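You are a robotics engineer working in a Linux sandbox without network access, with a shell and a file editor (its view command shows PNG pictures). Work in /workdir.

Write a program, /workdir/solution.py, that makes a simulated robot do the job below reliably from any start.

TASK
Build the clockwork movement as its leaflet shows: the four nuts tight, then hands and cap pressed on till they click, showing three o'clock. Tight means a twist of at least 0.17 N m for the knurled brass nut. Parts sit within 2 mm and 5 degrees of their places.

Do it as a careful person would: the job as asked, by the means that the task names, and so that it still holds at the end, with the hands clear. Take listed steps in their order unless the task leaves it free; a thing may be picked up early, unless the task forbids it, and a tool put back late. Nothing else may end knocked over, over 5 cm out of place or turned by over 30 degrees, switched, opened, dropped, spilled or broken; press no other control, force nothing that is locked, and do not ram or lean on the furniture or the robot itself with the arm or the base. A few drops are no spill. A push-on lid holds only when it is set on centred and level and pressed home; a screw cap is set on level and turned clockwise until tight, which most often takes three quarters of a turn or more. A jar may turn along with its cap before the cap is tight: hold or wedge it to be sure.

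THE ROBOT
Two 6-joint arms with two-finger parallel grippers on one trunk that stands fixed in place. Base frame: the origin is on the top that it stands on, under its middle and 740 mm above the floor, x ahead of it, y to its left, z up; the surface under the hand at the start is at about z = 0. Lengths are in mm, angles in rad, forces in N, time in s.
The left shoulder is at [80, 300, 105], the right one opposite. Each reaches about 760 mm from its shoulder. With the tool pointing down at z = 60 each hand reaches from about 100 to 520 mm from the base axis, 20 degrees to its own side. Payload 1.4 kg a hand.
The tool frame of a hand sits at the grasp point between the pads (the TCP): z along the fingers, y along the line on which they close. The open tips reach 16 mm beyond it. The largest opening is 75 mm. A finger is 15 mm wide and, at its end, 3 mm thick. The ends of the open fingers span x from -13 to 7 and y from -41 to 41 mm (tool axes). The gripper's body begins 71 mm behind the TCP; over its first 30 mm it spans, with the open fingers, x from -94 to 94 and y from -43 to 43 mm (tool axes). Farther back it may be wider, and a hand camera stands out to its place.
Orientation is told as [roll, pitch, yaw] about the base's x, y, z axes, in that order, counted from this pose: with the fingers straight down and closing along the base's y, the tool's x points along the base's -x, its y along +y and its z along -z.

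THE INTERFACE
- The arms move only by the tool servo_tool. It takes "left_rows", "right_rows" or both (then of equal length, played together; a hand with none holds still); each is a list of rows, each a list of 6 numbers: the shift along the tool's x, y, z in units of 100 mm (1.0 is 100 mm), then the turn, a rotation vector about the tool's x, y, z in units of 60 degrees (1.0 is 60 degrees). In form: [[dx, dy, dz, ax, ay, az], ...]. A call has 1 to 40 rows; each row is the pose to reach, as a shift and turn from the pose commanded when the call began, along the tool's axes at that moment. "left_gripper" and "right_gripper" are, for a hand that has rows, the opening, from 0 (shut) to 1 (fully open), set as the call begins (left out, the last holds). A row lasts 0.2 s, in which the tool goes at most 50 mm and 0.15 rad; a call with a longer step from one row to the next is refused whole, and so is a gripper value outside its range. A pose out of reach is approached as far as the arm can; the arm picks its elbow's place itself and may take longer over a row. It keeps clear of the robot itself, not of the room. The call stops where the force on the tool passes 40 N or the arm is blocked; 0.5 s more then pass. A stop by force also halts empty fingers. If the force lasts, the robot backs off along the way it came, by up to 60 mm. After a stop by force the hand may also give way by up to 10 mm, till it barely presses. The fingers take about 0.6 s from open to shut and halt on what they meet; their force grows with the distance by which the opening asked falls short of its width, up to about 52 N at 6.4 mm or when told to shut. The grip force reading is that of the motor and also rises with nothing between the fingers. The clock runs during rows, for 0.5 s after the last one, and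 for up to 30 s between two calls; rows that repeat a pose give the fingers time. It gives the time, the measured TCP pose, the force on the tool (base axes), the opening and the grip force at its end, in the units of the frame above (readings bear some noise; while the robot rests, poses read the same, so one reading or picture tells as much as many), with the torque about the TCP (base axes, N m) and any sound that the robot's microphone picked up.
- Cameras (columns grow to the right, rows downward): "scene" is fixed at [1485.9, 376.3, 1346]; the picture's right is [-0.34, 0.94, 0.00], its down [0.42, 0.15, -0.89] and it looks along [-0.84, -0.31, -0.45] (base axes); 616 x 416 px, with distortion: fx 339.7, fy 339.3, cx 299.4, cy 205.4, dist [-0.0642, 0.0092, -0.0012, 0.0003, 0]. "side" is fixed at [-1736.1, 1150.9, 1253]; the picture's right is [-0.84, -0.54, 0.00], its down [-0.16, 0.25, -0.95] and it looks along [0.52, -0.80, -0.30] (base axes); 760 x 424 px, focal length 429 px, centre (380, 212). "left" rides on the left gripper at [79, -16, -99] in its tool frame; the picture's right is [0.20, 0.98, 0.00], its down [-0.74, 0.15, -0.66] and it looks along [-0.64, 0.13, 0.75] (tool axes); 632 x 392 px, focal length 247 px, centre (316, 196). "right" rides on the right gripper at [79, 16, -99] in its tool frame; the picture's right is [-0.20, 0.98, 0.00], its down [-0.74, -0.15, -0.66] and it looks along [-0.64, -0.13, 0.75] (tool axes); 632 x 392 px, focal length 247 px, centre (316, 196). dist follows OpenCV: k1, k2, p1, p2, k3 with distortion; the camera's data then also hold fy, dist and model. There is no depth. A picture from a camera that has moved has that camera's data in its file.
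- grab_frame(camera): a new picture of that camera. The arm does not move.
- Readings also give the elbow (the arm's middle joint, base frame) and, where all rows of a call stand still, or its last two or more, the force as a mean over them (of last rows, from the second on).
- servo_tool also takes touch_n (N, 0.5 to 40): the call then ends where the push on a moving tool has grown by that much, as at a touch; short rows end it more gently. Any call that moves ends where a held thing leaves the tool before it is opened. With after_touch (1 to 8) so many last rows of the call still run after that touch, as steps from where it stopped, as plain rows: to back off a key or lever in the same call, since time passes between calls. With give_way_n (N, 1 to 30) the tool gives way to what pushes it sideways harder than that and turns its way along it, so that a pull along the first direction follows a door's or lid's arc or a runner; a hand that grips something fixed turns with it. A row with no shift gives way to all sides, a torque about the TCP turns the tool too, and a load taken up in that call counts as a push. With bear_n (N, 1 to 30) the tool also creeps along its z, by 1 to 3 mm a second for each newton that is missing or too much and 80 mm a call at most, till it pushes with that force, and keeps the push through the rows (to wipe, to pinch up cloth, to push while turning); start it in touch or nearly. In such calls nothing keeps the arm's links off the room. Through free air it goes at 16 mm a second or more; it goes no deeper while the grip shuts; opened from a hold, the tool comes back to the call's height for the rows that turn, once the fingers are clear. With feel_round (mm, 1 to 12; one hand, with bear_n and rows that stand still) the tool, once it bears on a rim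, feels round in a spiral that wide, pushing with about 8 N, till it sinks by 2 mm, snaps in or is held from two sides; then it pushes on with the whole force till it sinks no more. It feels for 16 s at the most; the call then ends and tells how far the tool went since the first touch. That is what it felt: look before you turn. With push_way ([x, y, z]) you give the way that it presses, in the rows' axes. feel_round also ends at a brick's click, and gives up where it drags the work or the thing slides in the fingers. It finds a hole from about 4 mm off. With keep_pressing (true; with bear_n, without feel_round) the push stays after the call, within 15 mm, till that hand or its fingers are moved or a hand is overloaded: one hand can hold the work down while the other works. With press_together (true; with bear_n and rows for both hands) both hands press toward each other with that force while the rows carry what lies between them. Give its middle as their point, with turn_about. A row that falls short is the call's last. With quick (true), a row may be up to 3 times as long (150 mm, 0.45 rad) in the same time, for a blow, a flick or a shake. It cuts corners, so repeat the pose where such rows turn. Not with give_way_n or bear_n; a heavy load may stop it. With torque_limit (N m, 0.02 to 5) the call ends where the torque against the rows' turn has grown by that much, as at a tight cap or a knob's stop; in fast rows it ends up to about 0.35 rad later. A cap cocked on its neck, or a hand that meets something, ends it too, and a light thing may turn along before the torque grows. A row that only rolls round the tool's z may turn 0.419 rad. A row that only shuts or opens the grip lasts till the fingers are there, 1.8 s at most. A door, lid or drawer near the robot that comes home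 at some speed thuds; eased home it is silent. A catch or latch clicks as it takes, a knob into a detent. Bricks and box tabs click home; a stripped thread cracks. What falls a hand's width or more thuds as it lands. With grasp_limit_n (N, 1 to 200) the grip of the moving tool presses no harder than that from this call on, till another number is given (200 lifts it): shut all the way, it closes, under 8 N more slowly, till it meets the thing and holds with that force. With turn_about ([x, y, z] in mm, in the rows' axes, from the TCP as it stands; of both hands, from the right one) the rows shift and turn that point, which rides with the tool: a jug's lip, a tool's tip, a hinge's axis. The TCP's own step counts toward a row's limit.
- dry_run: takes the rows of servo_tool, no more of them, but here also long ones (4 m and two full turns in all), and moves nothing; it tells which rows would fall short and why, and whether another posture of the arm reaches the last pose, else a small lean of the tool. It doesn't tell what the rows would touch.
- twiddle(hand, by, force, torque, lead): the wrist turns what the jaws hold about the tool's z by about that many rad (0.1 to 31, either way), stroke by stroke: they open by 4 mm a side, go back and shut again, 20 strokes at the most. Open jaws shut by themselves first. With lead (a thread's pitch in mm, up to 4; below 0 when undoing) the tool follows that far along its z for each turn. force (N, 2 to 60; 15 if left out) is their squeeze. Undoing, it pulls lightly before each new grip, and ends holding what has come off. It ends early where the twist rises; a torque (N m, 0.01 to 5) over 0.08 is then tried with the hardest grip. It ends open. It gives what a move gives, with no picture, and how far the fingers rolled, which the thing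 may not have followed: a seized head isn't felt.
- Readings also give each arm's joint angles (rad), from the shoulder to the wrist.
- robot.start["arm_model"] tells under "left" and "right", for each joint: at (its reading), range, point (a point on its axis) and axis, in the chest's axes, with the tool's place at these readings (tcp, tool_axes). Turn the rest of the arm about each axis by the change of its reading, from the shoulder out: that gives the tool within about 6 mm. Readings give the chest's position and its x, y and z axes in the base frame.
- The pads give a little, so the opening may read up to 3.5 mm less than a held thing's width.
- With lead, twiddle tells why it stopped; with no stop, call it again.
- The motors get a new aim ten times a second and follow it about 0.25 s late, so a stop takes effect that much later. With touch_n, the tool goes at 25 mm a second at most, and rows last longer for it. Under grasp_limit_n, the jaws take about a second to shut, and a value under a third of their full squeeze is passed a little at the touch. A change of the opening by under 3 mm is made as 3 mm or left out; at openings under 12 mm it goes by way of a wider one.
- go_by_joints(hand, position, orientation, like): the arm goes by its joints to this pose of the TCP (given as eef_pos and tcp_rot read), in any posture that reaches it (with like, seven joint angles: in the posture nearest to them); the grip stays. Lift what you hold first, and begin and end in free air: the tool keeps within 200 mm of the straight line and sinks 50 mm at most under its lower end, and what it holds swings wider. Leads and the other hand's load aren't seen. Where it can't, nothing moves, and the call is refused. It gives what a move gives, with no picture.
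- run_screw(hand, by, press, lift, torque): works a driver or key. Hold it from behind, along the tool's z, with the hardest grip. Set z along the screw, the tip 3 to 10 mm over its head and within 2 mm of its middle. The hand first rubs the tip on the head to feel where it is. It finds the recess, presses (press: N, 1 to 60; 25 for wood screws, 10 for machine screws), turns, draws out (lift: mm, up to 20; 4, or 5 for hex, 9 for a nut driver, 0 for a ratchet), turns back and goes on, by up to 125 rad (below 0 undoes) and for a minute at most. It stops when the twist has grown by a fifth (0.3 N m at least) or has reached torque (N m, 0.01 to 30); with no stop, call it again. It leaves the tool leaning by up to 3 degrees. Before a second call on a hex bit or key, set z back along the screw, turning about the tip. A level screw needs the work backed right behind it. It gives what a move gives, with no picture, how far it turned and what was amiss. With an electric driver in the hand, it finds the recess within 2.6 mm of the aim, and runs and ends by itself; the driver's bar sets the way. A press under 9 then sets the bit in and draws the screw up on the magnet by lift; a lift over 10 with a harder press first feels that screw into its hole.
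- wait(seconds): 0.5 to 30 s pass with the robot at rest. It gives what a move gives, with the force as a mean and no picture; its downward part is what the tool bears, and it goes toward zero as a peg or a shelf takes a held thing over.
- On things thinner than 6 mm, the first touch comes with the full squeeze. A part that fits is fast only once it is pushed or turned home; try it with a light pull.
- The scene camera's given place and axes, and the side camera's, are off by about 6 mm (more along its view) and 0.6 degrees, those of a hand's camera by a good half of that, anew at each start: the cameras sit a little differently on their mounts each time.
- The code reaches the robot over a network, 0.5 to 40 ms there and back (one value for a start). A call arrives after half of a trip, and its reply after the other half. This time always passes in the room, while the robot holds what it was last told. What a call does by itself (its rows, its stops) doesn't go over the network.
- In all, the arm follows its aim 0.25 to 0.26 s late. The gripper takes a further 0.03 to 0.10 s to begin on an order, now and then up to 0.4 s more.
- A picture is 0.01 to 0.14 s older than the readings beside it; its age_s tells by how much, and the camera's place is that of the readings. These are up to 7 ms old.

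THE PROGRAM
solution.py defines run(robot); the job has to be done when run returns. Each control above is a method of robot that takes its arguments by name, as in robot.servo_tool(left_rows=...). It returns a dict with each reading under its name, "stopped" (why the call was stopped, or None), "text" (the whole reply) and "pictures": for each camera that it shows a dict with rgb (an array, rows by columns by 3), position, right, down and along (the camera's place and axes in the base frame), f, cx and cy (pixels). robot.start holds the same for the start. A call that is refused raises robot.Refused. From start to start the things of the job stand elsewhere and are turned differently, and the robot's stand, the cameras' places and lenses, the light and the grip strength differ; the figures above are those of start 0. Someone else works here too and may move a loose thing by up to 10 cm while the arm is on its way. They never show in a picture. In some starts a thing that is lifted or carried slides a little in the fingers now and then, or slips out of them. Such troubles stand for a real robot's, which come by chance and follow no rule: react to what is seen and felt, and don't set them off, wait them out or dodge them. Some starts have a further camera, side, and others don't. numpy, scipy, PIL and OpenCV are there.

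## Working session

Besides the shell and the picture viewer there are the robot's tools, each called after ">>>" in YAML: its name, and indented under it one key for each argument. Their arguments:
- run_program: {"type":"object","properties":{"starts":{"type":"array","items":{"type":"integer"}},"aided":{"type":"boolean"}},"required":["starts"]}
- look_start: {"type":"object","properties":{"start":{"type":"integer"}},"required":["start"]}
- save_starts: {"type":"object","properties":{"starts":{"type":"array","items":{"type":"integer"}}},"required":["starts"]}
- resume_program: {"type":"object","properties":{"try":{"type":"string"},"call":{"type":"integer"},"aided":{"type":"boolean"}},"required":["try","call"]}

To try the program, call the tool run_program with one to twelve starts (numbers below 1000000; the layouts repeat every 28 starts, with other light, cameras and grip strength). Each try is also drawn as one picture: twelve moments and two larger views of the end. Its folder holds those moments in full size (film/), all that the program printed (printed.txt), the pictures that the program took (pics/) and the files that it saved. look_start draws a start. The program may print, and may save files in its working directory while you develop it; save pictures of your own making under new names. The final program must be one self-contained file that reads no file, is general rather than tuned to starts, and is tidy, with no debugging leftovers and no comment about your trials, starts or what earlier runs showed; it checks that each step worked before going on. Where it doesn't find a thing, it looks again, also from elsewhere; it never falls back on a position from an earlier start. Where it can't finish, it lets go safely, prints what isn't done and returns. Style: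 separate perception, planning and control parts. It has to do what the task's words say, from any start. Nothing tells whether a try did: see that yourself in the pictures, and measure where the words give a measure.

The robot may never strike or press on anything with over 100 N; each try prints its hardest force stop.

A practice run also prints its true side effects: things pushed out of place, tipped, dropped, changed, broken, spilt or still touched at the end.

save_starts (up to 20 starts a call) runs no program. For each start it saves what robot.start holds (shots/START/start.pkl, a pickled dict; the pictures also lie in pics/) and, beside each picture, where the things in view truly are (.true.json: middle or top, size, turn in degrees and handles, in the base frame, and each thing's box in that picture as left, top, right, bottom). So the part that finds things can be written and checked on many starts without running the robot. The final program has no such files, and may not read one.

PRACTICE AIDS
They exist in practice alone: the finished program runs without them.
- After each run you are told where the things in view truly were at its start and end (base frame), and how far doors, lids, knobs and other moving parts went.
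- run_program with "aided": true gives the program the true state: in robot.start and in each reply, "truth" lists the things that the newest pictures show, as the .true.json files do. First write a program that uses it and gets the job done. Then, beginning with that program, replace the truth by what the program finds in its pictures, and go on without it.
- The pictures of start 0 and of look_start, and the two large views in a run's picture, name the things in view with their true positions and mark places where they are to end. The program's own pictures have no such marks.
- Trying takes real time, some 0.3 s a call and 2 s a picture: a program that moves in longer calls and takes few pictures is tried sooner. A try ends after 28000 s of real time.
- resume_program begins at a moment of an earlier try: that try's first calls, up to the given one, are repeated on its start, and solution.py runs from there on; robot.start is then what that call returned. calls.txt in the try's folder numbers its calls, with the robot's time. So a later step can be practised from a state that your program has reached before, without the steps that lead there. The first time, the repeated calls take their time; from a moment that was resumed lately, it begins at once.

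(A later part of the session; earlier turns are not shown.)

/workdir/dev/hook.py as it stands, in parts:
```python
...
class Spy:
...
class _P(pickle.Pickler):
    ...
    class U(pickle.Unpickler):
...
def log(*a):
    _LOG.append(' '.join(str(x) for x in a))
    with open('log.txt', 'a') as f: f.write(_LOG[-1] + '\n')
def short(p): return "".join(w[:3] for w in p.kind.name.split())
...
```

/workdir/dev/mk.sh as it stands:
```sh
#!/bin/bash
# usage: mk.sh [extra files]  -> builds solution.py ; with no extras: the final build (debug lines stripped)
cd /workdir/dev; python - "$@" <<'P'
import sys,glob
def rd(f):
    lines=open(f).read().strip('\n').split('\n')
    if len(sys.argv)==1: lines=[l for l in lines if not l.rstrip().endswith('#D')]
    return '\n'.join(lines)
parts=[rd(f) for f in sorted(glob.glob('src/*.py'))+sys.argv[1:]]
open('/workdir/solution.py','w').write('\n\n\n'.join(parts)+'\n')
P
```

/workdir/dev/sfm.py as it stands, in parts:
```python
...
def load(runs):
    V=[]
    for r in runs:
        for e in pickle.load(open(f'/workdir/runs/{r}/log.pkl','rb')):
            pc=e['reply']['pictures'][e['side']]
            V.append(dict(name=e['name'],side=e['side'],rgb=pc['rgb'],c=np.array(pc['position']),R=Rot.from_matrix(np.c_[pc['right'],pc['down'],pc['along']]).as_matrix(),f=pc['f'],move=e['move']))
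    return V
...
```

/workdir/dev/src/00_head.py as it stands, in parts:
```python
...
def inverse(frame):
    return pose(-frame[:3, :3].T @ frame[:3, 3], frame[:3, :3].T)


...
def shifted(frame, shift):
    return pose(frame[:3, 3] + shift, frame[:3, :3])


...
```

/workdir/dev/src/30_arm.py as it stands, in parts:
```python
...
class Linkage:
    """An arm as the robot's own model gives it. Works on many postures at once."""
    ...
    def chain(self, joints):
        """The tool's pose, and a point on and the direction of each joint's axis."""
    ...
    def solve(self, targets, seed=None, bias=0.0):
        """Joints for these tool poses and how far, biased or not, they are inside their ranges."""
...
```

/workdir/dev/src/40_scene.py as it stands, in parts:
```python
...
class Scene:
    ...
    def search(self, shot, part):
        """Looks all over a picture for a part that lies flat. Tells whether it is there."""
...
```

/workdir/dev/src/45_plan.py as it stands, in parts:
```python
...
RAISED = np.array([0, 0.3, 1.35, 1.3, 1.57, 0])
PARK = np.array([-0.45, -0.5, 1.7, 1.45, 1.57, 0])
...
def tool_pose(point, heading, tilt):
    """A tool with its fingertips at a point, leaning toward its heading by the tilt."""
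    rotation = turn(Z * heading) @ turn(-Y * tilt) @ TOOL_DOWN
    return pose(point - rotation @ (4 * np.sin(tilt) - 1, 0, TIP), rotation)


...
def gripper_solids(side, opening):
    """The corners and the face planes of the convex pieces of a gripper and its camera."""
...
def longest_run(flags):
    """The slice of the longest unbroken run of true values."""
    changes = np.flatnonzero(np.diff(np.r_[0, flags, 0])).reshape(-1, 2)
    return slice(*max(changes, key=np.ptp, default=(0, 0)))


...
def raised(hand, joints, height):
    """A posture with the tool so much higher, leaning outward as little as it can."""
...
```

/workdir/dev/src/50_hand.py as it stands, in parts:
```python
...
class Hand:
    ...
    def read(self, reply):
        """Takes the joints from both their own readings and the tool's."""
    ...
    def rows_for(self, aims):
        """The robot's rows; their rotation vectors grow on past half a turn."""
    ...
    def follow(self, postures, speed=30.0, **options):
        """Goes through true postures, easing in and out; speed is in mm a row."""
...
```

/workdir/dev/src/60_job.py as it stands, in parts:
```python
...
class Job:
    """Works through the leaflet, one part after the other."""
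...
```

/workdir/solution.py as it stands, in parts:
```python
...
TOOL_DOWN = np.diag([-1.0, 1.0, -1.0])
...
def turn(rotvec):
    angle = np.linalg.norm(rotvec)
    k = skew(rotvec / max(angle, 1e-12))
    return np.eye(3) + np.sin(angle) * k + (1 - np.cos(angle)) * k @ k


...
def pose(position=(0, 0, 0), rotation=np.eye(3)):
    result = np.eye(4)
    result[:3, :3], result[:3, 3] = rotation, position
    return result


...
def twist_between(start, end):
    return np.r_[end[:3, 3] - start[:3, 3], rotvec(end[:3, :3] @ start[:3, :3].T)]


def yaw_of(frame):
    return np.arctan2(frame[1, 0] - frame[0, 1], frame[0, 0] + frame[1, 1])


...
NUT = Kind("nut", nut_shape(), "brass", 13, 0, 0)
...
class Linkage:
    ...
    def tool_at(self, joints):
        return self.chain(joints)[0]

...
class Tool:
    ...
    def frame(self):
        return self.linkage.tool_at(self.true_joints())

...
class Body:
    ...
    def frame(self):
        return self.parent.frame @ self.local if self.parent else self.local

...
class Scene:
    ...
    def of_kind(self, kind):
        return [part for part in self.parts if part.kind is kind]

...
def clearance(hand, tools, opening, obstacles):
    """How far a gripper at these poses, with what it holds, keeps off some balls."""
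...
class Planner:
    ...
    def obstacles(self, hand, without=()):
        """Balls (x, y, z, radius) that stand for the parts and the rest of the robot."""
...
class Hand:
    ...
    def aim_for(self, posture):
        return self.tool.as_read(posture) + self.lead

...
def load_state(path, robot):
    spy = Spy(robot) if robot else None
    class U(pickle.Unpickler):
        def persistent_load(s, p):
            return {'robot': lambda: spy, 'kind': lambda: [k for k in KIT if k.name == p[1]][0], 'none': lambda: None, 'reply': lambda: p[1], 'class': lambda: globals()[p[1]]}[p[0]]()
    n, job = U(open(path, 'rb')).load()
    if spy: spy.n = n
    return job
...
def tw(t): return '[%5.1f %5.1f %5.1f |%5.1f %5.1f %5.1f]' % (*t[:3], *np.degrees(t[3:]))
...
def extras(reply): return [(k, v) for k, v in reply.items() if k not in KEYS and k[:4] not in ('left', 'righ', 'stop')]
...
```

```bash
cd /workdir/dev; cat t22.py; python - <<'P'
import pickle,numpy as np
s=pickle.load(open('/workdir/shots/4/start.pkl','rb'))
for k,v in s['arm_model']['right'].items(): print(k,np.round(v,2).tolist())
P
sed -n 1,12p /workdir/runs/031_start227/printed.txt; sed -n 273,278p /workdir/runs/031_start227/log.txt; ls /workdir/runs/031_start227/film /workdir/runs/031_start233/film; ls /workdir/runs/031_start227/*.png | grep -v raw
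```

```text
exec(open('/workdir/solution.py').read())
def log(*a): print(*a)
p={'colx': 60.0, 'colr': 38.0, 'colz': 65.0, 'shx': 59.0, 'shz': 108.0, 'shr': 60.0, 'barx': 62.0, 'barl': 73.0, 'barz': 36.0, 'barr': 37.0, 'mx': 22.0, 'mr': 21.0, 'mtopx': -160.0, 'fr': 54.0, 'fz': 20.0, 'fx': -4.0, 'b0': -93.0, 'b1': -18.0, 'by': 49.0, 'bz': -51.0, 'c1': 101.0, 'cy0': -26.0, 'cy1': -13.0, 'cz0': -129.0, 'cz1': -96.0, 'f0': -44.0, 'f1': 11.0, 'fy': 36.0, 'fz1': -15.0}
def boxd(p,lo,hi):
    d=np.maximum(lo-p,p-hi); return np.linalg.norm(np.maximum(d,0),axis=-1)+np.minimum(d.max(-1),0)
def line(a,b,r,n): return np.c_[np.linspace(a,b,n),np.full(n,r)]
def oracle(hand,tool):
    tool=hand.linkage.tool_at(hand.aim_for(hand.solve(tool)[0]))
    M=np.diag([1,1 if hand.side=='left' else -1,1,1.0]); O=[]
    for y in (300,-300): O+=[[(p['shx'],y,p['shz'],p['shr'])],line((p['barx'],y-p['barl'],p['barz']),(p['barx'],y+p['barl'],p['barz']),p['barr'],13)]
    O+=[line((p['mx'],0,50),(p['mtopx'],0,400),p['mr'],18),line((p['fx'],0,0),(p['fx'],0,p['fz']),p['fr'],2)]
    O=np.concatenate(O); q=carry(inverse(M@tool@M),O[:,:3])
    B=[((p['b0'],-p['by'],-200),(p['b1'],p['by'],p['bz'])),((20,p['cy0'],p['cz0']),(p['c1'],p['cy1'],p['cz1'])),((-64,-45,-71),(14,45,-52)),((p['f0'],-p['fy'],-55),(p['f1'],p['fy'],p['fz1']))]
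    return min((boxd(q,np.array(lo),np.array(hi))-O[:,3]).min() for lo,hi in B)
for n in sys.argv[1:]:
    job=load_state('/workdir/runs/028_start%s/ck_s5.pkl'%n,None); P=Planner(job.scene,job.hands); P.fence_off_leaflet(); steps=leaflet(); out=[]
    for st in steps[6:]:
        parts=[q for q in job.scene.of_kind(st.kind) if q.parent is None and q.sightings]
        g=P.choose_grip(st,parts); w=g.note.split(); T=g.part.frame@g.tool
        out.append('%s%s %s%s r%s t%s s%s o%d'%(st.kind.name[:2],g.part.frame[:2,3].round().astype(int).tolist(),w[0][0],'*'*(g.base is None),w[-5],w[-3],w[-1],min(oracle(g.hand,T),oracle(g.hand,shifted(T,Z*22)))))
        g.part.reset(job.plate,st.seats[0],np.zeros((6,6)))
    print(n,' | '.join(o for o in out if int(o.split('o')[-1])<25 or o[:2] in('ho','mi') or float(o.split(' s')[-1].split()[0])<10),flush=True)
at [0.01, 0.46, 0.0, 1.27, 1.45, 1.57, 0.01]
range [[-2.58, 3.02], [-1.54, 2.06], [0.0, 0.0], [0.03, 3.05], [-1.54, 1.54], [0.03, 3.11], [-2.06, 2.06]]
point [[60.0, -300.0, -40.9], [80.0, -299.8, 0.0], [80.0, -299.8, 0.0], [197.6, -299.0, 236.4], [448.9, -297.2, 257.2], [485.3, -296.9, 181.7], [444.4, -297.0, 148.0]]
axis [[0.0, 0.0, 1.0], [-0.01, 1.0, 0.0], [0.0, 0.0, 0.0], [-0.01, 1.0, 0.0], [-0.01, 1.0, 0.0], [-1.0, -0.01, 0.04], [-0.04, 0.0, -1.0]]
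nut: the arm cannot get down to it
nut: the arm cannot get there
nut: the arm cannot get there
nut: the arm cannot get there
nut: the arm cannot get there
nut: right hand out of reach, approached as far as the arm can
nut: the arm cannot get there
nut: the arm cannot get there
nut: the arm cannot get there
nut: the arm cannot get there
nut: the arm cannot get there
nut: the arm cannot get there
nut right  room -2.9 tilt -0.64 score -1.5 hd 15 [ 132. -312.    0.]
    travel 370 spare 1.5 [  5.3  -1.1   1.7 | -0.1  -1.1  -0.4]
    look 371 right nut 0.98/77/12
    dry 's body; short by 23.0 mm and 0.035 rad; no clear posture reaches the last pose from here; it does with the tool turned by [-0.122, 0.209, 0.105] rad about the base axes)
MISHAP 372 nut the arm cannot get down to it
CKPT m372 call 372
/workdir/runs/031_start227/film:
00_0s.png
01_47s.png
02_83s.png
03_120s.png
04_178s.png
05_246s.png
06_309s.png
07_442s.png
08_612s.png
09_766s.png
10_897s.png
11_1024s.png

/workdir/runs/031_start233/film:
00_0s.png
01_49s.png
02_102s.png
03_153s.png
04_213s.png
05_333s.png
06_475s.png
07_738s.png
08_875s.png
09_1024s.png
10_1266s.png
11_1455s.png
/workdir/runs/031_start227/film.pngTraceback (most recent call last):
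  File "<stdin>", line 3, in <module>
    return _wrapfunc(a, 'round', decimals=decimals, out=out)
    return _wrapit(obj, method, *args, **kwds)
    result = getattr(arr, method)(*args, **kwds)
numpy._core._exceptions._UFuncOutputCastingError: Cannot cast ufunc 'multiply' output from dtype('float64') to dtype('bool') with casting rule 'same_kind'
```

```bash
cd /workdir/dev; cat > x6.py <<'E'
def run(robot):
    job = Job(Spy(robot)); out = []
    try:
        for hand in job.hands: hand.follow([RAISED]); hand.follow([PARK], opening=38)
        xs = np.arange(200, 84, -5.0)
        def survey(hand, ys, headings, tilts, tag):
            other = job.hands[hand is job.hands[0]]
            for y in ys:
                for heading in headings:
                    for tilt in tilts:
                        tools = np.array([tool_pose(np.r_[x, y, 3], np.radians(heading), tilt) for x in xs])
                        q, m = hand.linkage.solve(tools)
                        run_ = longest_run(m > 0.01)
                        if run_.stop < 12 or run_.stop - run_.start < 3: continue
                        q = q[run_]
                        mid = np.array([q[0][0], 0.3, 1.3, 1.0, 1.57, q[0][5]]); up = hand.linkage.solve(shifted(tools[run_.start], (40, 0, 60)), q[0])
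                        up = up[0] if up[1] > 0 else raised(hand, q[0], 80)
                        pre = np.r_[np.linspace(hand.aim, [PARK[0], *mid[1:]], 3)[1:], np.linspace([PARK[0], *mid[1:]], mid, 5)[1:], np.linspace(mid, up, 6)[1:], np.linspace(up, q[0], 4)[1:-1]]
                        try: r = robot.dry_run(**hand.rows_for([*pre, *q]))
                        except robot.Refused as e: log('refused', e); continue
                        out.append((tag, hand.side, y, heading, tilt, len(pre), xs[run_], q, r['text'], other.tool.joints.copy()))
                pickle.dump((out, {k: v for k, v in robot.start.items() if k not in ('pictures', 'truth')}), open('probe.pkl', 'wb'))
        left, right = job.hands
        survey(right, (-220, -260, -300, -340), range(-150, 151, 15), np.arange(-0.8, 0.5, 0.16), 'r')
        survey(left, (-220, -260, -300), range(-180, 1, 15), np.arange(0.0, 0.85, 0.16), 'l')
        right.follow([PARK + [-1.2, 0, 0, 0, 0, 0]])
        survey(left, (-260, -300), range(-180, 1, 15), np.arange(0.0, 0.85, 0.16), 'l2')
    except Exception: log(traceback.format_exc())
E
./mk.sh hook.py x6.py
```

```text
(no output)
```

>>> run_program:
  starts: [227]
  aided: true

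```text
start 227: the program ran to its end; ended at 23 s after 780 calls; force stops 0; side effects: none; picture: runs/032_start227/film.png
truly, at the start (base frame, mm): clock back plate middle [318.0, 111.0, 59.0], turned -86.0 degrees; great wheel middle [180.0, 311.0, 37.0], turned -92.0 degrees; minute wheel middle [279.0, 354.0, 37.0], turned -92.0 degrees; small wheel middle [275.0, 260.0, 37.0], turned -92.0 degrees; escape wheel middle [365.0, 348.0, 37.0], turned -92.0 degrees; blue steel anchor middle [361.0, 258.0, 37.0], turned -92.0 degrees; clock front plate middle [383.0, -248.0, 21.0], turned -84.0 degrees; clock dial middle [380.0, -82.0, 6.0], turned -83.0 degrees; plate rest middle [383.0, -248.0, 7.0], turned -84.0 degrees; peg board middle [265.0, 307.0, 15.0], turned -92.0 degrees; wick pin middle [411.0, 487.0, 66.0], turned -90.0 degrees; wick pin block middle [410.0, 510.0, 20.0], turned 0.0 degrees; wick pin middle [412.0, 535.0, 66.0], turned -90.0 degrees; wooden wick bridge middle [260.0, 490.0, 9.0], turned -4.0 degrees; clockwork leaflet middle [574.0, 95.0, 133.0], turned -90.0 degrees; candle mould foot middle [265.0, 635.0, 13.0], turned -90.0 degrees
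truly, at the end (base frame, mm): clock back plate middle [318.0, 111.0, 59.0], turned -86.0 degrees; great wheel middle [180.0, 311.0, 37.0], turned -92.0 degrees; minute wheel middle [279.0, 354.0, 37.0], turned -92.0 degrees; small wheel middle [275.0, 260.0, 37.0], turned -92.0 degrees; escape wheel middle [365.0, 348.0, 37.0], turned -92.0 degrees; blue steel anchor middle [361.0, 258.0, 37.0], turned -92.0 degrees; clock front plate middle [383.0, -248.0, 21.0], turned -84.0 degrees; clock dial middle [380.0, -82.0, 6.0], turned -83.0 degrees; knurled brass nut middle [212.0, -174.0, 7.0], turned -122.0 degrees; peg board middle [265.0, 307.0, 15.0], turned -92.0 degrees; wooden wick bridge middle [260.0, 490.0, 9.0], turned -4.0 degrees; wick pin middle [411.0, 487.0, 66.0], turned -90.0 degrees; wick pin middle [412.0, 535.0, 66.0], turned -90.0 degrees; wick pin block middle [410.0, 510.0, 20.0], turned 0.0 degrees; candle mould foot middle [265.0, 635.0, 13.0], turned -90.0 degrees
```

```bash
cd /workdir/dev; cat > t30.py <<'E'
import pickle,re,numpy as np,sys,collections
out,start=pickle.load(open(sys.argv[1],'rb'))
tab=collections.defaultdict(dict)
for tag,side,y,h,t,npre,xs,q,text,oj in out:
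    m=re.search(r'fall short[^0-9]*([0-9, ]+)',text)
    bad=set(int(v) for v in re.findall(r'\d+',m.group(1))) if m else set()
    ok=[x for i,x in enumerate(xs) if npre+i+1 not in bad]
    pre_bad=any(b<=npre for b in bad)
    tab[(tag,y)][(h,round(t,2))]=('%3d'%min(ok) if ok else ' --')+('*' if pre_bad else ('k' if ok and min(ok)==xs.min() else ' '))
print(out[5][-2][:600])
for k,v in tab.items():
    hs=sorted({a for a,b in v}); ts=sorted({b for a,b in v})
    print(k); print('      '+' '.join('%4d'%h for h in hs))
    for t in ts: print('%5.2f '%t+' '.join(v.get((h,t),'    ') for h in hs))
E
python t30.py /workdir/runs/032_start227/probe.pkl; cat /workdir/runs/032_start227/log.txt | head
```

```text
right hand would fall short: row 7, 8, 9, 10, 11, 12, 13, 14, 15, 16, 17 (row 7: the arm would meet the robot's body; short by 81.0 mm and 0.14 rad; no clear posture reaches the last pose from here)
('r', -220)
      -150 -135 -120 -105  -90  -75  -60  -45  -30  -15    0   15   30   45   60   75   90  105  120  135  150
-0.80            --  170  150  135  120  110  100   90   90   85k  85k  90  100  115  125  135  155  180   -- 
-0.64  --*       --  180  155  145  130  115  105  100   95   90   90  100  110  120  130  140  155  175   -- 
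-0.48  --*       --  180  160  145  135  125  110  105  100   95  100  105  135  135  140  145  155  175   -- 
-0.32  --*  --*  --* 185  165  150  140  130  120  110  100  100  105  160  160  160  145  140  150  175   -- 
-0.16  --*  --*      185  165  150  140  135  130  120  110  105  170  185  180  170  145  140  145  170   -- 
 0.00                     170  155  145  140  135  130  120  110   --   --  195  170  150  140  145  165  170 
 0.16                          155  145  140  140  140  135  190   --*  --*  --  180  150  140  145  155  155 
 0.32                               150  150  145  150  145   --   --*  --*  --  175  145  145  145  145  145 
 0.48                                    155  155  155  155   --*  --*  --*  --  165  155  145  140  140   --*
('r', -260)
      -135 -120 -105  -90  -75  -60  -45  -30  -15    0   15   30   45   60   75   90  105  120  135  150
-0.80  --* 190  170  150  135  120  110  100   95   90  100  110  120  125  130  145  160  180   --   --*
-0.64  --* 190  175  160  145  130  115  105  100   95  120  135  140  145  150  150  160  180   --   --*
-0.48  --* 195  180  165  155  145  130  115  105  110  145  160  160  165  160  150  160  180   --   --*
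-0.32  --* 200  180  170  160  155  140  130  115  125  170  185  180  180  165  145  160  180   --   -- 
-0.16  --*  --  180  170  165  160  150  140  130  150  195   --  200  185  155  150  155  180   --   -- 
 0.00           185  170  165  160  160  155  145  185   --   --   --  180  160  160  160  165  180   --*
 0.16                170  165  165  165  165  155   --   --*  --*  --  190  160  165  160  165  180   --*
 0.32                     165  165  175  170  165   --*  --*  --*  --* 180  170  165  165  165   --*  --*
 0.48                          165  175  180  175   --*  --*  --*  --* 175  175  165  165                
('r', -300)
      -150 -135 -120 -105  -90  -75  -60  -45  -30  -15    0   15   30   45   60   75   90  105  120  135  150
-0.80  --*  --* 190  165  145  130  120  110  115  120  125  130  135  140  150  155  155  170  195   --*  --*
-0.64  --*  --* 190  170  145  130  120  115  125  135  145  150  150  155  160  155  150  170  200   --*  --*
-0.48  --*  --  195  170  155  140  125  120  130  150  165  170  170  170  165  150  155  170  200   --*  --*
-0.32  --*  --  195  175  165  155  140  125  140  165  185  190  190  180  160  155  160  170  200   --*  --*
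-0.16  --*  --  190  175  170  165  155  140  145  180   --   --   --  185  155  160  165  170  190   --*  --*
 0.00  --*  --* 185  175  170  170  165  155  165  195   --*  --*  --  185  165  165  165  175  190   --*  --*
 0.16           185  175  175  175  175  170  180   --   --*  --*  --* 190  170  170  170  175  190           
 0.32                175  170  175  180  180  180   --*  --*  --*  --* 175  175  170  170  175                
 0.48                          175  185  185  180   --*  --*  --*  --* 185  180  175                          
('r', -340)
      -150 -135 -120 -105  -90  -75  -60  -45  -30  -15    0   15   30   45   60   75   90  105  120  135
-0.80  --* 200  175  155  145  130  120  110  115  120  125  130  140  145  150  145  145  170  190   --*
-0.64  --* 200  175  160  145  130  120  125  130  140  140  145  150  150  140  140  150  175  195   --*
-0.48  --*  --  175  155  140  135  125  135  150  160  160  165  160  145  140  150  155  175  190   --*
-0.32  --   --  175  155  140  135  130  145  165  180  185  180  170  140  150  155  160  180   --   --*
-0.16  --  200  175  160  150  135  130  155  180  200   --  195  160  150  155  155  165  185   --   --*
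 0.00  --* 175  165  165  160  155  135  170  195   --   --   --  170  160  160  160  170  185           
 0.16  --* 175  165  165  165  165  155  180   --   --*  --*  --* 160  165  160  165  175                
 0.32       --* 165  165  170  175  170  185   --*  --*  --*  --* 170  165  165  165                     
 0.48                165  170  180  180  180   --*  --*  --*  --* 175  170  165                          
('l', -220)
      -165 -150 -135 -120 -105  -90  -75  -60  -45  -30  -15
 0.32       --* 160  175  175  165  150  150  150  145      
 0.48      145  135  145  160  160  150  155  155  155  145 
 0.64  --* 125  125  135  135  140  145  155  165  165   -- 
 0.80  --* 110  115  125  130  135  140  155  175  180   --*
('l', -260)
      -150 -135 -120 -105  -90  -75  -60  -45  -30  -15
 0.48       --*  --* 180  170  160  160  160           
 0.64      155  165  165  165  160  165  190   --*     
 0.80 120  125  140  155  160  160  170  175   --*  --*
('l', -300)
      -135 -120 -105  -90  -75  -60  -45  -30
 0.64       --* 175  170  175  185   --*     
 0.80  --* 165  170  170  175  180   --*  --*
('l2', -260)
      -150 -135 -120 -105  -90  -75  -60  -45  -30  -15
 0.48       --*  --* 155  160  165*  --*  --*          
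 0.64      130  135  145  145  160   --*  --*  --*     
 0.80 120  125  130  135  145  160   --*  --*  --*  --*
('l2', -300)
      -135 -120 -105  -90  -75  -60  -45  -30
 0.64       --* 165  160   --*  --*  --*     
 0.80 135* 145  150  160   --*  --*  --*  --*cat: /workdir/runs/032_start227/log.txt: No such file or directory
```

```bash
cd /workdir/dev; ls /workdir/runs/*/probe.pkl; cat > t31.py <<'E'
exec(open('use.py').read())
import re
from scipy.optimize import least_squares
out,start=pickle.load(open('/workdir/runs/032_start227/probe.pkl','rb'))
L={s:Linkage(start,s) for s in ('left','right')}
B=[];FREE=[]
def rows(text):
    m=re.search(r'fall short[^0-9]*([0-9, ]+)',text)
    return set(int(v) for v in re.findall(r'\d+',m.group(1))) if m else set()
for tag,side,y,h,t,npre,xs,q,text,oj in out:
    if tag=='l2': continue
    bad=rows(text)
    if bad and (min(bad)<=npre+1 or 'body' not in text): continue
    if not bad: FREE.append((side,q[-1])); continue
    k=min(bad)-npre-1; B.append((side,(q[k]+q[k-1])/2,(y,h,round(t,2))))
old=[f for f in glob.glob('/workdir/runs/*/probe.pkl') if '032' not in f]
for f in old:
    o,s=pickle.load(open(f,'rb'))
    for side,npre,q,a,text,oj in o:
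        bad=rows(text)
        if bad and (min(bad)<=npre+1 or 'body' not in text): continue
        if not bad: FREE.append((side,a[-1])); continue
        k=min(bad)-npre-1; B.append((side,(a[k]+a[k-1])/2,None))
print(len(B),len(FREE))
def prep(D):
    T=[];C=[]
    for side,q,*_ in D:
        tool,pts,_a=L[side].chain(q); M=np.diag([1,1 if side=='left' else -1,1,1.0])
        T.append(inverse(M@tool@M)); C.append(pts[1:3]*[1,M[1,1],1])
    return np.array(T),np.array(C)
TB,CB=prep(B); TF,CF=prep(FREE)
p0=dict(barx=64,barl=77,barz=39,barr=36,shx=62,shz=106,shr=50,ur=35,bx=-44,br=46,bz=-71,c1=98,cy0=-40,cy1=4,cz0=-124,cz1=-82,fr=55,mr=32,mx=0,fm=0,ux=80,ux2=110)
def line(a,b,r,n): return np.c_[np.linspace(a,b,n),np.full(n,r)]
def boxd(p,lo,hi): return np.maximum(np.array(lo)-p,p-np.array(hi)).max(-1)
fing=gripper_solids('left',38)[1][2:]
def gap(p,T,C,own):
    O=[]
    for y in (300,-300): O+=[[(p['shx'],y,p['shz'],p['shr'])],line((p['barx'],y-p['barl'],p['barz']),(p['barx'],y+p['barl'],p['barz']),p['barr'],8)]
    O+=[line((p['mx'],0,50),(-30,0,400),p['mr'],16),line((0,0,0),(0,0,25),p['fr'],3)]
    if not own: O+=[line((p['ux'],300,130),(p['ux2'],300,230),p['ur'],6)]
    O=np.concatenate(O); O=np.broadcast_to(O,(len(T),)+O.shape)
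    if own:
        s=np.linspace(0,0.6,8)[None,:,None]; U=C[:,:1]*(1-s)+C[:,1:]*s
        O=np.concatenate([O,np.concatenate([U,np.full(U.shape[:2]+(1,),p['ur'])],-1)],1)
    q=np.einsum('nij,nkj->nki',T[:,:3,:3],O[...,:3])+T[:,None,:3,3]
    a=np.arange(12)*np.pi/6
    d=[np.maximum(((q[...,:1]-p['bx'])*np.cos(a)+q[...,1:2]*np.sin(a)).max(-1)-p['br'],np.maximum(q[...,2]-p['bz'],-160-q[...,2])),boxd(q,(0,p['cy0'],p['cz0']),(p['c1'],p['cy1'],p['cz1']))]
    d+=[(q@f[:,:3].T+f[:,3]).max(-1)-p['fm'] for f in fing]
    d=np.array(d)-O[...,3]
    return d.min((0,2)),d.min(2).argmin(0),d.min(0).argmin(1)
K=list(p0); x0=np.array([p0[k] for k in K],float)
for own in (0,1):
    def res(x):
        p=dict(zip(K,x)); return np.r_[gap(p,TB,CB,own)[0],np.minimum(gap(p,TF,CF,own)[0],0),0.15*(x-x0)]
    r=least_squares(res,x0,loss='soft_l1',f_scale=3,diff_step=None,max_nfev=40); p=dict(zip(K,r.x))
    g,pc,ob=gap(p,TB,CB,own)
    print(own,{k:round(v) for k,v in p.items()}); print(np.percentile(g,[2,10,25,50,75,90,98]).round(1),np.bincount(pc))
    for k in range(7):
        if (pc==k).any(): print('  piece',k,np.percentile(g[pc==k],[10,50,90]).round(1))
    print([(b[0][0],*b[2],int(v)) for b,v in zip(B,g) if b[2] and abs(v)>9][:60])
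E
time python t31.py
```

```text
/workdir/runs/029_start207/probe.pkl
/workdir/runs/029_start209/probe.pkl
/workdir/runs/032_start227/probe.pkl
914 46
0 {'barx': 70, 'barl': 78, 'barz': 43, 'barr': 43, 'shx': 62, 'shz': 113, 'shr': 60, 'ur': 29, 'bx': -50, 'br': 25, 'bz': -54, 'c1': 86, 'cy0': -11, 'cy1': -27, 'cz0': -106, 'cz1': -97, 'fr': 57, 'mr': 15, 'mx': 45, 'fm': -15, 'ux': 105, 'ux2': 123}
[-11.7  -6.1  -3.1  -0.1   3.4   7.   11.7] [159 262 296  35  67  36  59]
  piece 0 [-7.7  0.4  5.8]
  piece 1 [-8.1 -0.3  9.8]
  piece 2 [-5.6 -0.3  6. ]
  piece 3 [-2.5  2.3  5.9]
  piece 4 [-5.2 -1.   5.8]
  piece 5 [-2.8  2.2  7.9]
  piece 6 [-4.4 -0.5  3.2]
[('r', -220, 15, np.float64(0.16), 10), ('r', -220, 45, np.float64(-0.16), 9), ('r', -220, 75, np.float64(0.16), 9), ('r', -260, -120, np.float64(-0.8), -12), ('r', -260, -105, np.float64(-0.32), 11), ('r', -260, -45, np.float64(0.32), 10), ('r', -260, -15, np.float64(0.48), -15), ('r', -260, 30, np.float64(-0.64), 12), ('r', -260, 45, np.float64(-0.32), -9), ('r', -260, 60, np.float64(-0.64), 9), ('r', -260, 60, np.float64(0.48), -12), ('r', -260, 75, np.float64(0.48), -9), ('r', -300, -120, np.float64(-0.16), 9), ('r', -300, -30, np.float64(0.0), 17), ('r', -300, -30, np.float64(0.16), 9), ('r', -300, -30, np.float64(0.32), -9), ('r', -300, -30, np.float64(0.48), -26), ('r', -300, 45, np.float64(-0.16), 10), ('r', -300, 45, np.float64(0.0), 12), ('r', -300, 45, np.float64(0.48), -26), ('r', -300, 120, np.float64(-0.48), 9), ('r', -300, 120, np.float64(-0.32), 9), ('r', -300, 120, np.float64(-0.16), 9), ('r', -340, -135, np.float64(-0.64), -9), ('r', -340, -60, np.float64(-0.48), -9), ('r', -340, -45, np.float64(-0.48), -9), ('r', -340, -45, np.float64(0.0), 12), ('r', -340, -45, np.float64(0.48), -10), ('r', -340, -30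, np.float64(-0.32), -12), ('r', -340, -30, np.float64(-0.16), -9), ('r', -340, 30, np.float64(-0.48), 11), ('r', -340, 30, np.float64(-0.32), 16), ('r', -340, 30, np.float64(-0.16), 11), ('r', -340, 30, np.float64(0.0), 11), ('r', -340, 30, np.float64(0.48), -15), ('r', -340, 45, np.float64(-0.64), 11), ('r', -340, 45, np.float64(-0.48), 10), ('r', -340, 45, np.float64(0.48), -9), ('r', -340, 90, np.float64(-0.8), -9), ('r', -340, 105, np.float64(-0.32), 11), ('r', -340, 120, np.float64(-0.8), -12), ('l', -260, -45, np.float64(0.8), -10)]
1 {'barx': 68, 'barl': 82, 'barz': 41, 'barr': 29, 'shx': 68, 'shz': 112, 'shr': 43, 'ur': 40, 'bx': -43, 'br': 46, 'bz': -40, 'c1': 88, 'cy0': -33, 'cy1': -7, 'cz0': -117, 'cz1': -113, 'fr': 44, 'mr': 7, 'mx': 28, 'fm': -3, 'ux': 80, 'ux2': 110}
[-11.3  -6.6  -3.3   0.1   3.4   6.4  10.9] [217 260 259  30  64  35  49]
  piece 0 [-7.1  0.2  6.1]
  piece 1 [-6.8 -0.   8. ]
  piece 2 [-7.6 -0.5  4.7]
  piece 3 [-1.4  3.5  7.3]
  piece 4 [-3.9  1.2  4.4]
  piece 5 [-2.   2.4  6.5]
  piece 6 [-4.2  0.1  3.4]
[('r', -220, -105, np.float64(-0.8), -12), ('r', -220, -105, np.float64(-0.64), -11), ('r', -220, -105, np.float64(-0.48), -12), ('r', -220, 0, np.float64(0.0), -10), ('r', -220, 0, np.float64(0.16), -10), ('r', -220, 75, np.float64(0.48), -10), ('r', -220, 120, np.float64(-0.16), -11), ('r', -220, 120, np.float64(0.0), -11), ('r', -220, 150, np.float64(0.0), -10), ('r', -260, -120, np.float64(-0.8), -11), ('r', -260, -120, np.float64(-0.64), -12), ('r', -260, -120, np.float64(-0.48), -10), ('r', -260, -45, np.float64(-0.32), -10), ('r', -260, -30, np.float64(0.16), -10), ('r', -260, 15, np.float64(-0.8), -9), ('r', -260, 60, np.float64(0.48), -12), ('r', -260, 75, np.float64(0.16), -12), ('r', -300, -30, np.float64(-0.8), -10), ('r',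 -300, -30, np.float64(0.0), 11), ('r', -300, -30, np.float64(0.16), 15), ('r', -300, -15, np.float64(-0.48), -9), ('r', -300, 60, np.float64(-0.8), -11), ('r', -300, 120, np.float64(-0.48), 11), ('r', -300, 120, np.float64(-0.32), 11), ('r', -340, -135, np.float64(-0.8), -12), ('r', -340, -135, np.float64(-0.64), -9), ('r', -340, -45, np.float64(-0.48), -12), ('r', -340, -45, np.float64(0.16), 13), ('r', -340, -45, np.float64(0.32), 9), ('r', -340, 30, np.float64(-0.8), -9), ('r', -340, 30, np.float64(0.16), -13), ('r', -340, 45, np.float64(-0.32), -10), ('r', -340, 90, np.float64(-0.8), -10), ('r', -340, 120, np.float64(-0.8), -11), ('r', -340, 120, np.float64(-0.48), -14), ('l', -220, -120, np.float64(0.48), 9), ('l', -220, -120, np.float64(0.64), 10)]
real	0m32.643s
user	0m34.533s
sys	0m3.777s
```

```bash
cd /workdir/dev; cat > t32.py <<'E'
exec(open('/workdir/solution.py').read())
def log(*a): print(*a)
job=load_state('/workdir/runs/031_start227/ck_s8.pkl',None); P=job.planner
part=[q for q in job.scene.of_kind(NUT) if q.parent is None][0]; print(part.frame[:3,3],yaw_of(part.frame))
h=job.hands[1]; print('bias',h.aim-h.posture,'lead',h.lead)
ob=P.obstacles(h,[part]); hs=range(-90,91,15)
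print('     ',*['%8d'%a for a in hs])
for t in np.arange(-0.8,0.1,0.08):
    row=[]
    for a in hs:
        T=tool_pose(part.frame[:3,3]+3*Z,np.radians(a),t); TT=[T,shifted(T,Z*22)]
        q,m=h.solve(TT); row.append('%3d/%4.2f'%(clearance(h,TT,38.5,ob).min(),max(m.min(),0)))
    print('%5.2f'%t,*row)
T=tool_pose(part.frame[:3,3]+3*Z,np.radians(-45),-0.56); print(h.solve(T), h.aim_for(h.solve(T)[0]), tw(twist_between(T,h.linkage.tool_at(h.aim_for(h.solve(T)[0])))))
E
python t32.py
```

```text
[ 132.1  -312.33    0.18] -0.0227364913795545
bias [ 0.04 -0.   -0.02 -0.05  0.01 -0.08] lead [-0.01 -0.01 -0.   -0.   -0.01 -0.01]
           -90      -75      -60      -45      -30      -15        0       15       30       45       60       75       90
-0.80 -13/0.29  -3/0.26   1/0.24  -1/0.22   0/0.20   6/0.20   8/0.20   5/0.21   1/0.22  -3/0.24 -12/0.27 -24/0.29 -30/0.31
-0.72 -17/0.30  -3/0.28  -5/0.26   0/0.24   0/0.23   6/0.22  10/0.23   6/0.23   0/0.25  -8/0.26 -19/0.28 -24/0.30 -31/0.31
-0.64 -21/0.30  -7/0.29  -5/0.28  -6/0.26   0/0.25   1/0.25   1/0.25  -2/0.26  -8/0.27 -16/0.28 -26/0.30 -26/0.31 -31/0.31
-0.56 -25/0.31 -10/0.30  -5/0.29 -14/0.28 -10/0.28  -7/0.27  -8/0.27 -11/0.28 -16/0.29 -23/0.30 -29/0.31 -30/0.31 -32/0.30
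-0.48 -30/0.31 -14/0.31  -5/0.31 -18/0.30 -18/0.30 -16/0.29 -17/0.29 -19/0.30 -24/0.30 -30/0.31 -29/0.31 -30/0.31 -36/0.30
-0.40 -31/0.31 -19/0.32  -5/0.32 -18/0.32 -27/0.31 -25/0.31 -25/0.31 -27/0.32 -31/0.32 -37/0.32 -29/0.32 -30/0.31 -35/0.29
-0.32 -31/0.31 -24/0.32  -9/0.33 -18/0.33 -35/0.33 -33/0.33 -33/0.33 -35/0.33 -38/0.33 -37/0.33 -29/0.32 -32/0.30 -34/0.27
-0.24 -33/0.30 -29/0.32 -14/0.33 -18/0.34 -35/0.34 -41/0.34 -41/0.34 -42/0.34 -45/0.34 -37/0.33 -34/0.32 -35/0.29 -33/0.26
-0.16 -36/0.29 -35/0.32 -19/0.33 -18/0.34 -35/0.35 -48/0.35 -48/0.35 -49/0.35 -50/0.34 -37/0.33 -35/0.31 -34/0.29 -31/0.25
-0.08 -35/0.28 -37/0.31 -25/0.33 -18/0.35 -35/0.36 -53/0.36 -55/0.36 -55/0.35 -50/0.34 -37/0.33 -35/0.30 -33/0.27 -31/0.23
-0.00 -34/0.27 -37/0.30 -31/0.33 -18/0.34 -35/0.36 -53/0.36 -61/0.36 -61/0.35 -50/0.34 -37/0.32 -38/0.29 -32/0.26 -31/0.22
 0.08 -33/0.25 -37/0.29 -39/0.32 -26/0.34 -35/0.35 -53/0.36 -66/0.36 -65/0.35 -50/0.33 -43/0.31 -36/0.28 -31/0.24 -31/0.20
(array([-0.57,  0.1 ,  2.44,  1.15,  1.46,  0.19]), array(0.39)) [-0.53  0.1   2.43  1.1   1.46  0.11] [  9.6  -7.9  -5.9 | -0.5  -4.5   6.2]
```

```bash
cd /workdir/dev; cat > t33.py <<'E'
exec(open('/workdir/solution.py').read())
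C=pickle.load(open('/workdir/runs/031_start227/calls.pkl','rb'))
job=load_state('/workdir/runs/031_start227/ck_m412.pkl',None); h=job.hands[1]
cmd=h.linkage.tool_at(h.aim)
for n,name,kw,r in C:
    if n<=412 or n>470 or name!='servo_tool': continue
    rows=np.array(kw['right_rows']); last=rows[-1]
    cmd=cmd@pose(last[:3]*100,turn(last[3:]*np.pi/3))
    T=pose(r['right_eef_pos'],Rotation.from_euler('xyz',r['right_tcp_rot']).as_matrix()@TOOL_DOWN)
    print(n,len(rows),'read',np.round(r['right_eef_pos']),'read-cmd',tw(twist_between(cmd,T)),np.round(r['right_joint angles'],2),r['stopped'],[ (k,str(v)[:150]) for k,v in extras(r)])
E
python t33.py; grep -l "of reach" /workdir/runs/03[01]*/log.txt
```

```text
413 3 read [ 156. -321.  182.] read-cmd [  1.5   1.1  -1.0 | -0.0   0.5  -0.0] [-0.42 -0.91  0.    2.11  1.44  1.4  -0.24] None []
414 10 read [ 156. -307.  224.] read-cmd [  2.0   4.9   0.8 | -0.0   0.1   1.8] [ 0.44 -1.21  0.    2.09  1.35  1.96  0.36] None []
416 22 read [ 161. -309.  255.] read-cmd [ 23.0  11.5 219.5 |-36.9 -63.4  36.7] [ 0.32 -1.04  0.    1.92  1.41  1.9   0.31] None []
417 3 read [ 160. -307.  254.] read-cmd [ 22.7  13.4 218.6 |-36.1 -63.6  37.5] [ 0.3  -1.04  0.    1.92  1.41  1.87  0.29] None []
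418 6 read [ 126. -302.  261.] read-cmd [ -9.1  16.5 188.7 |-35.9 -63.7  37.3] [-0.12 -1.09  0.    1.84  1.51  1.54  0.03] None []
427 3 read [ 126. -302.  262.] read-cmd [ -9.8  16.8 189.1 |-35.9 -63.7  37.3] [-0.12 -1.09  0.    1.83  1.51  1.54  0.03] None []
428 8 read [  88. -300.  274.] read-cmd [-44.6  18.5 162.2 |-36.1 -63.5  37.4] [ 0.24 -1.32  0.    1.81  1.51  1.64  0.11] None []
437 3 read [  88. -300.  273.] read-cmd [-45.1  18.6 161.6 |-36.1 -63.6  37.5] [ 0.24 -1.32  0.    1.82  1.51  1.64  0.11] None []
438 6 read [  66. -298.  301.] read-cmd [-78.6  38.1 158.2 |-35.8 -63.2  37.7] [ 0.2  -1.34  0.    1.69  1.53  1.57  0.04] None []
447 3 read [  66. -298.  301.] read-cmd [-78.8  38.2 158.2 |-35.8 -63.2  37.7] [ 0.2  -1.34  0.    1.69  1.53  1.57  0.04] None []
448 6 read [  41. -301.  339.] read-cmd [-116.2  59.7 160.9 |-35.9 -63.2  37.5] [ 0.21 -1.4   0.    1.58  1.47  1.54 -0.04] None []
457 3 read [  41. -301.  339.] read-cmd [-116.2  59.9 161.0 |-35.8 -63.3  37.5] [ 0.21 -1.4   0.    1.58  1.47  1.54 -0.04] None []
458 6 read [   8. -307.  371.] read-cmd [-155.6  76.7 152.8 |-35.6 -63.2  37.5] [ 0.21 -1.46  0.    1.48  1.41  1.52 -0.11] None []
467 3 read [   8. -307.  371.] read-cmd [-155.6  76.6 152.8 |-35.6 -63.2  37.5] [ 0.21 -1.46  0.    1.48  1.41  1.52 -0.11] None []
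468 6 read [ -30. -311.  404.] read-cmd [-198.9  93.8 142.9 |-35.6 -63.8  37.7] [ 0.18 -1.45  0.    1.32  1.39  1.5  -0.18] None []
/workdir/runs/030_start215/log.txt
/workdir/runs/030_start216/log.txt
/workdir/runs/031_start227/log.txt
```

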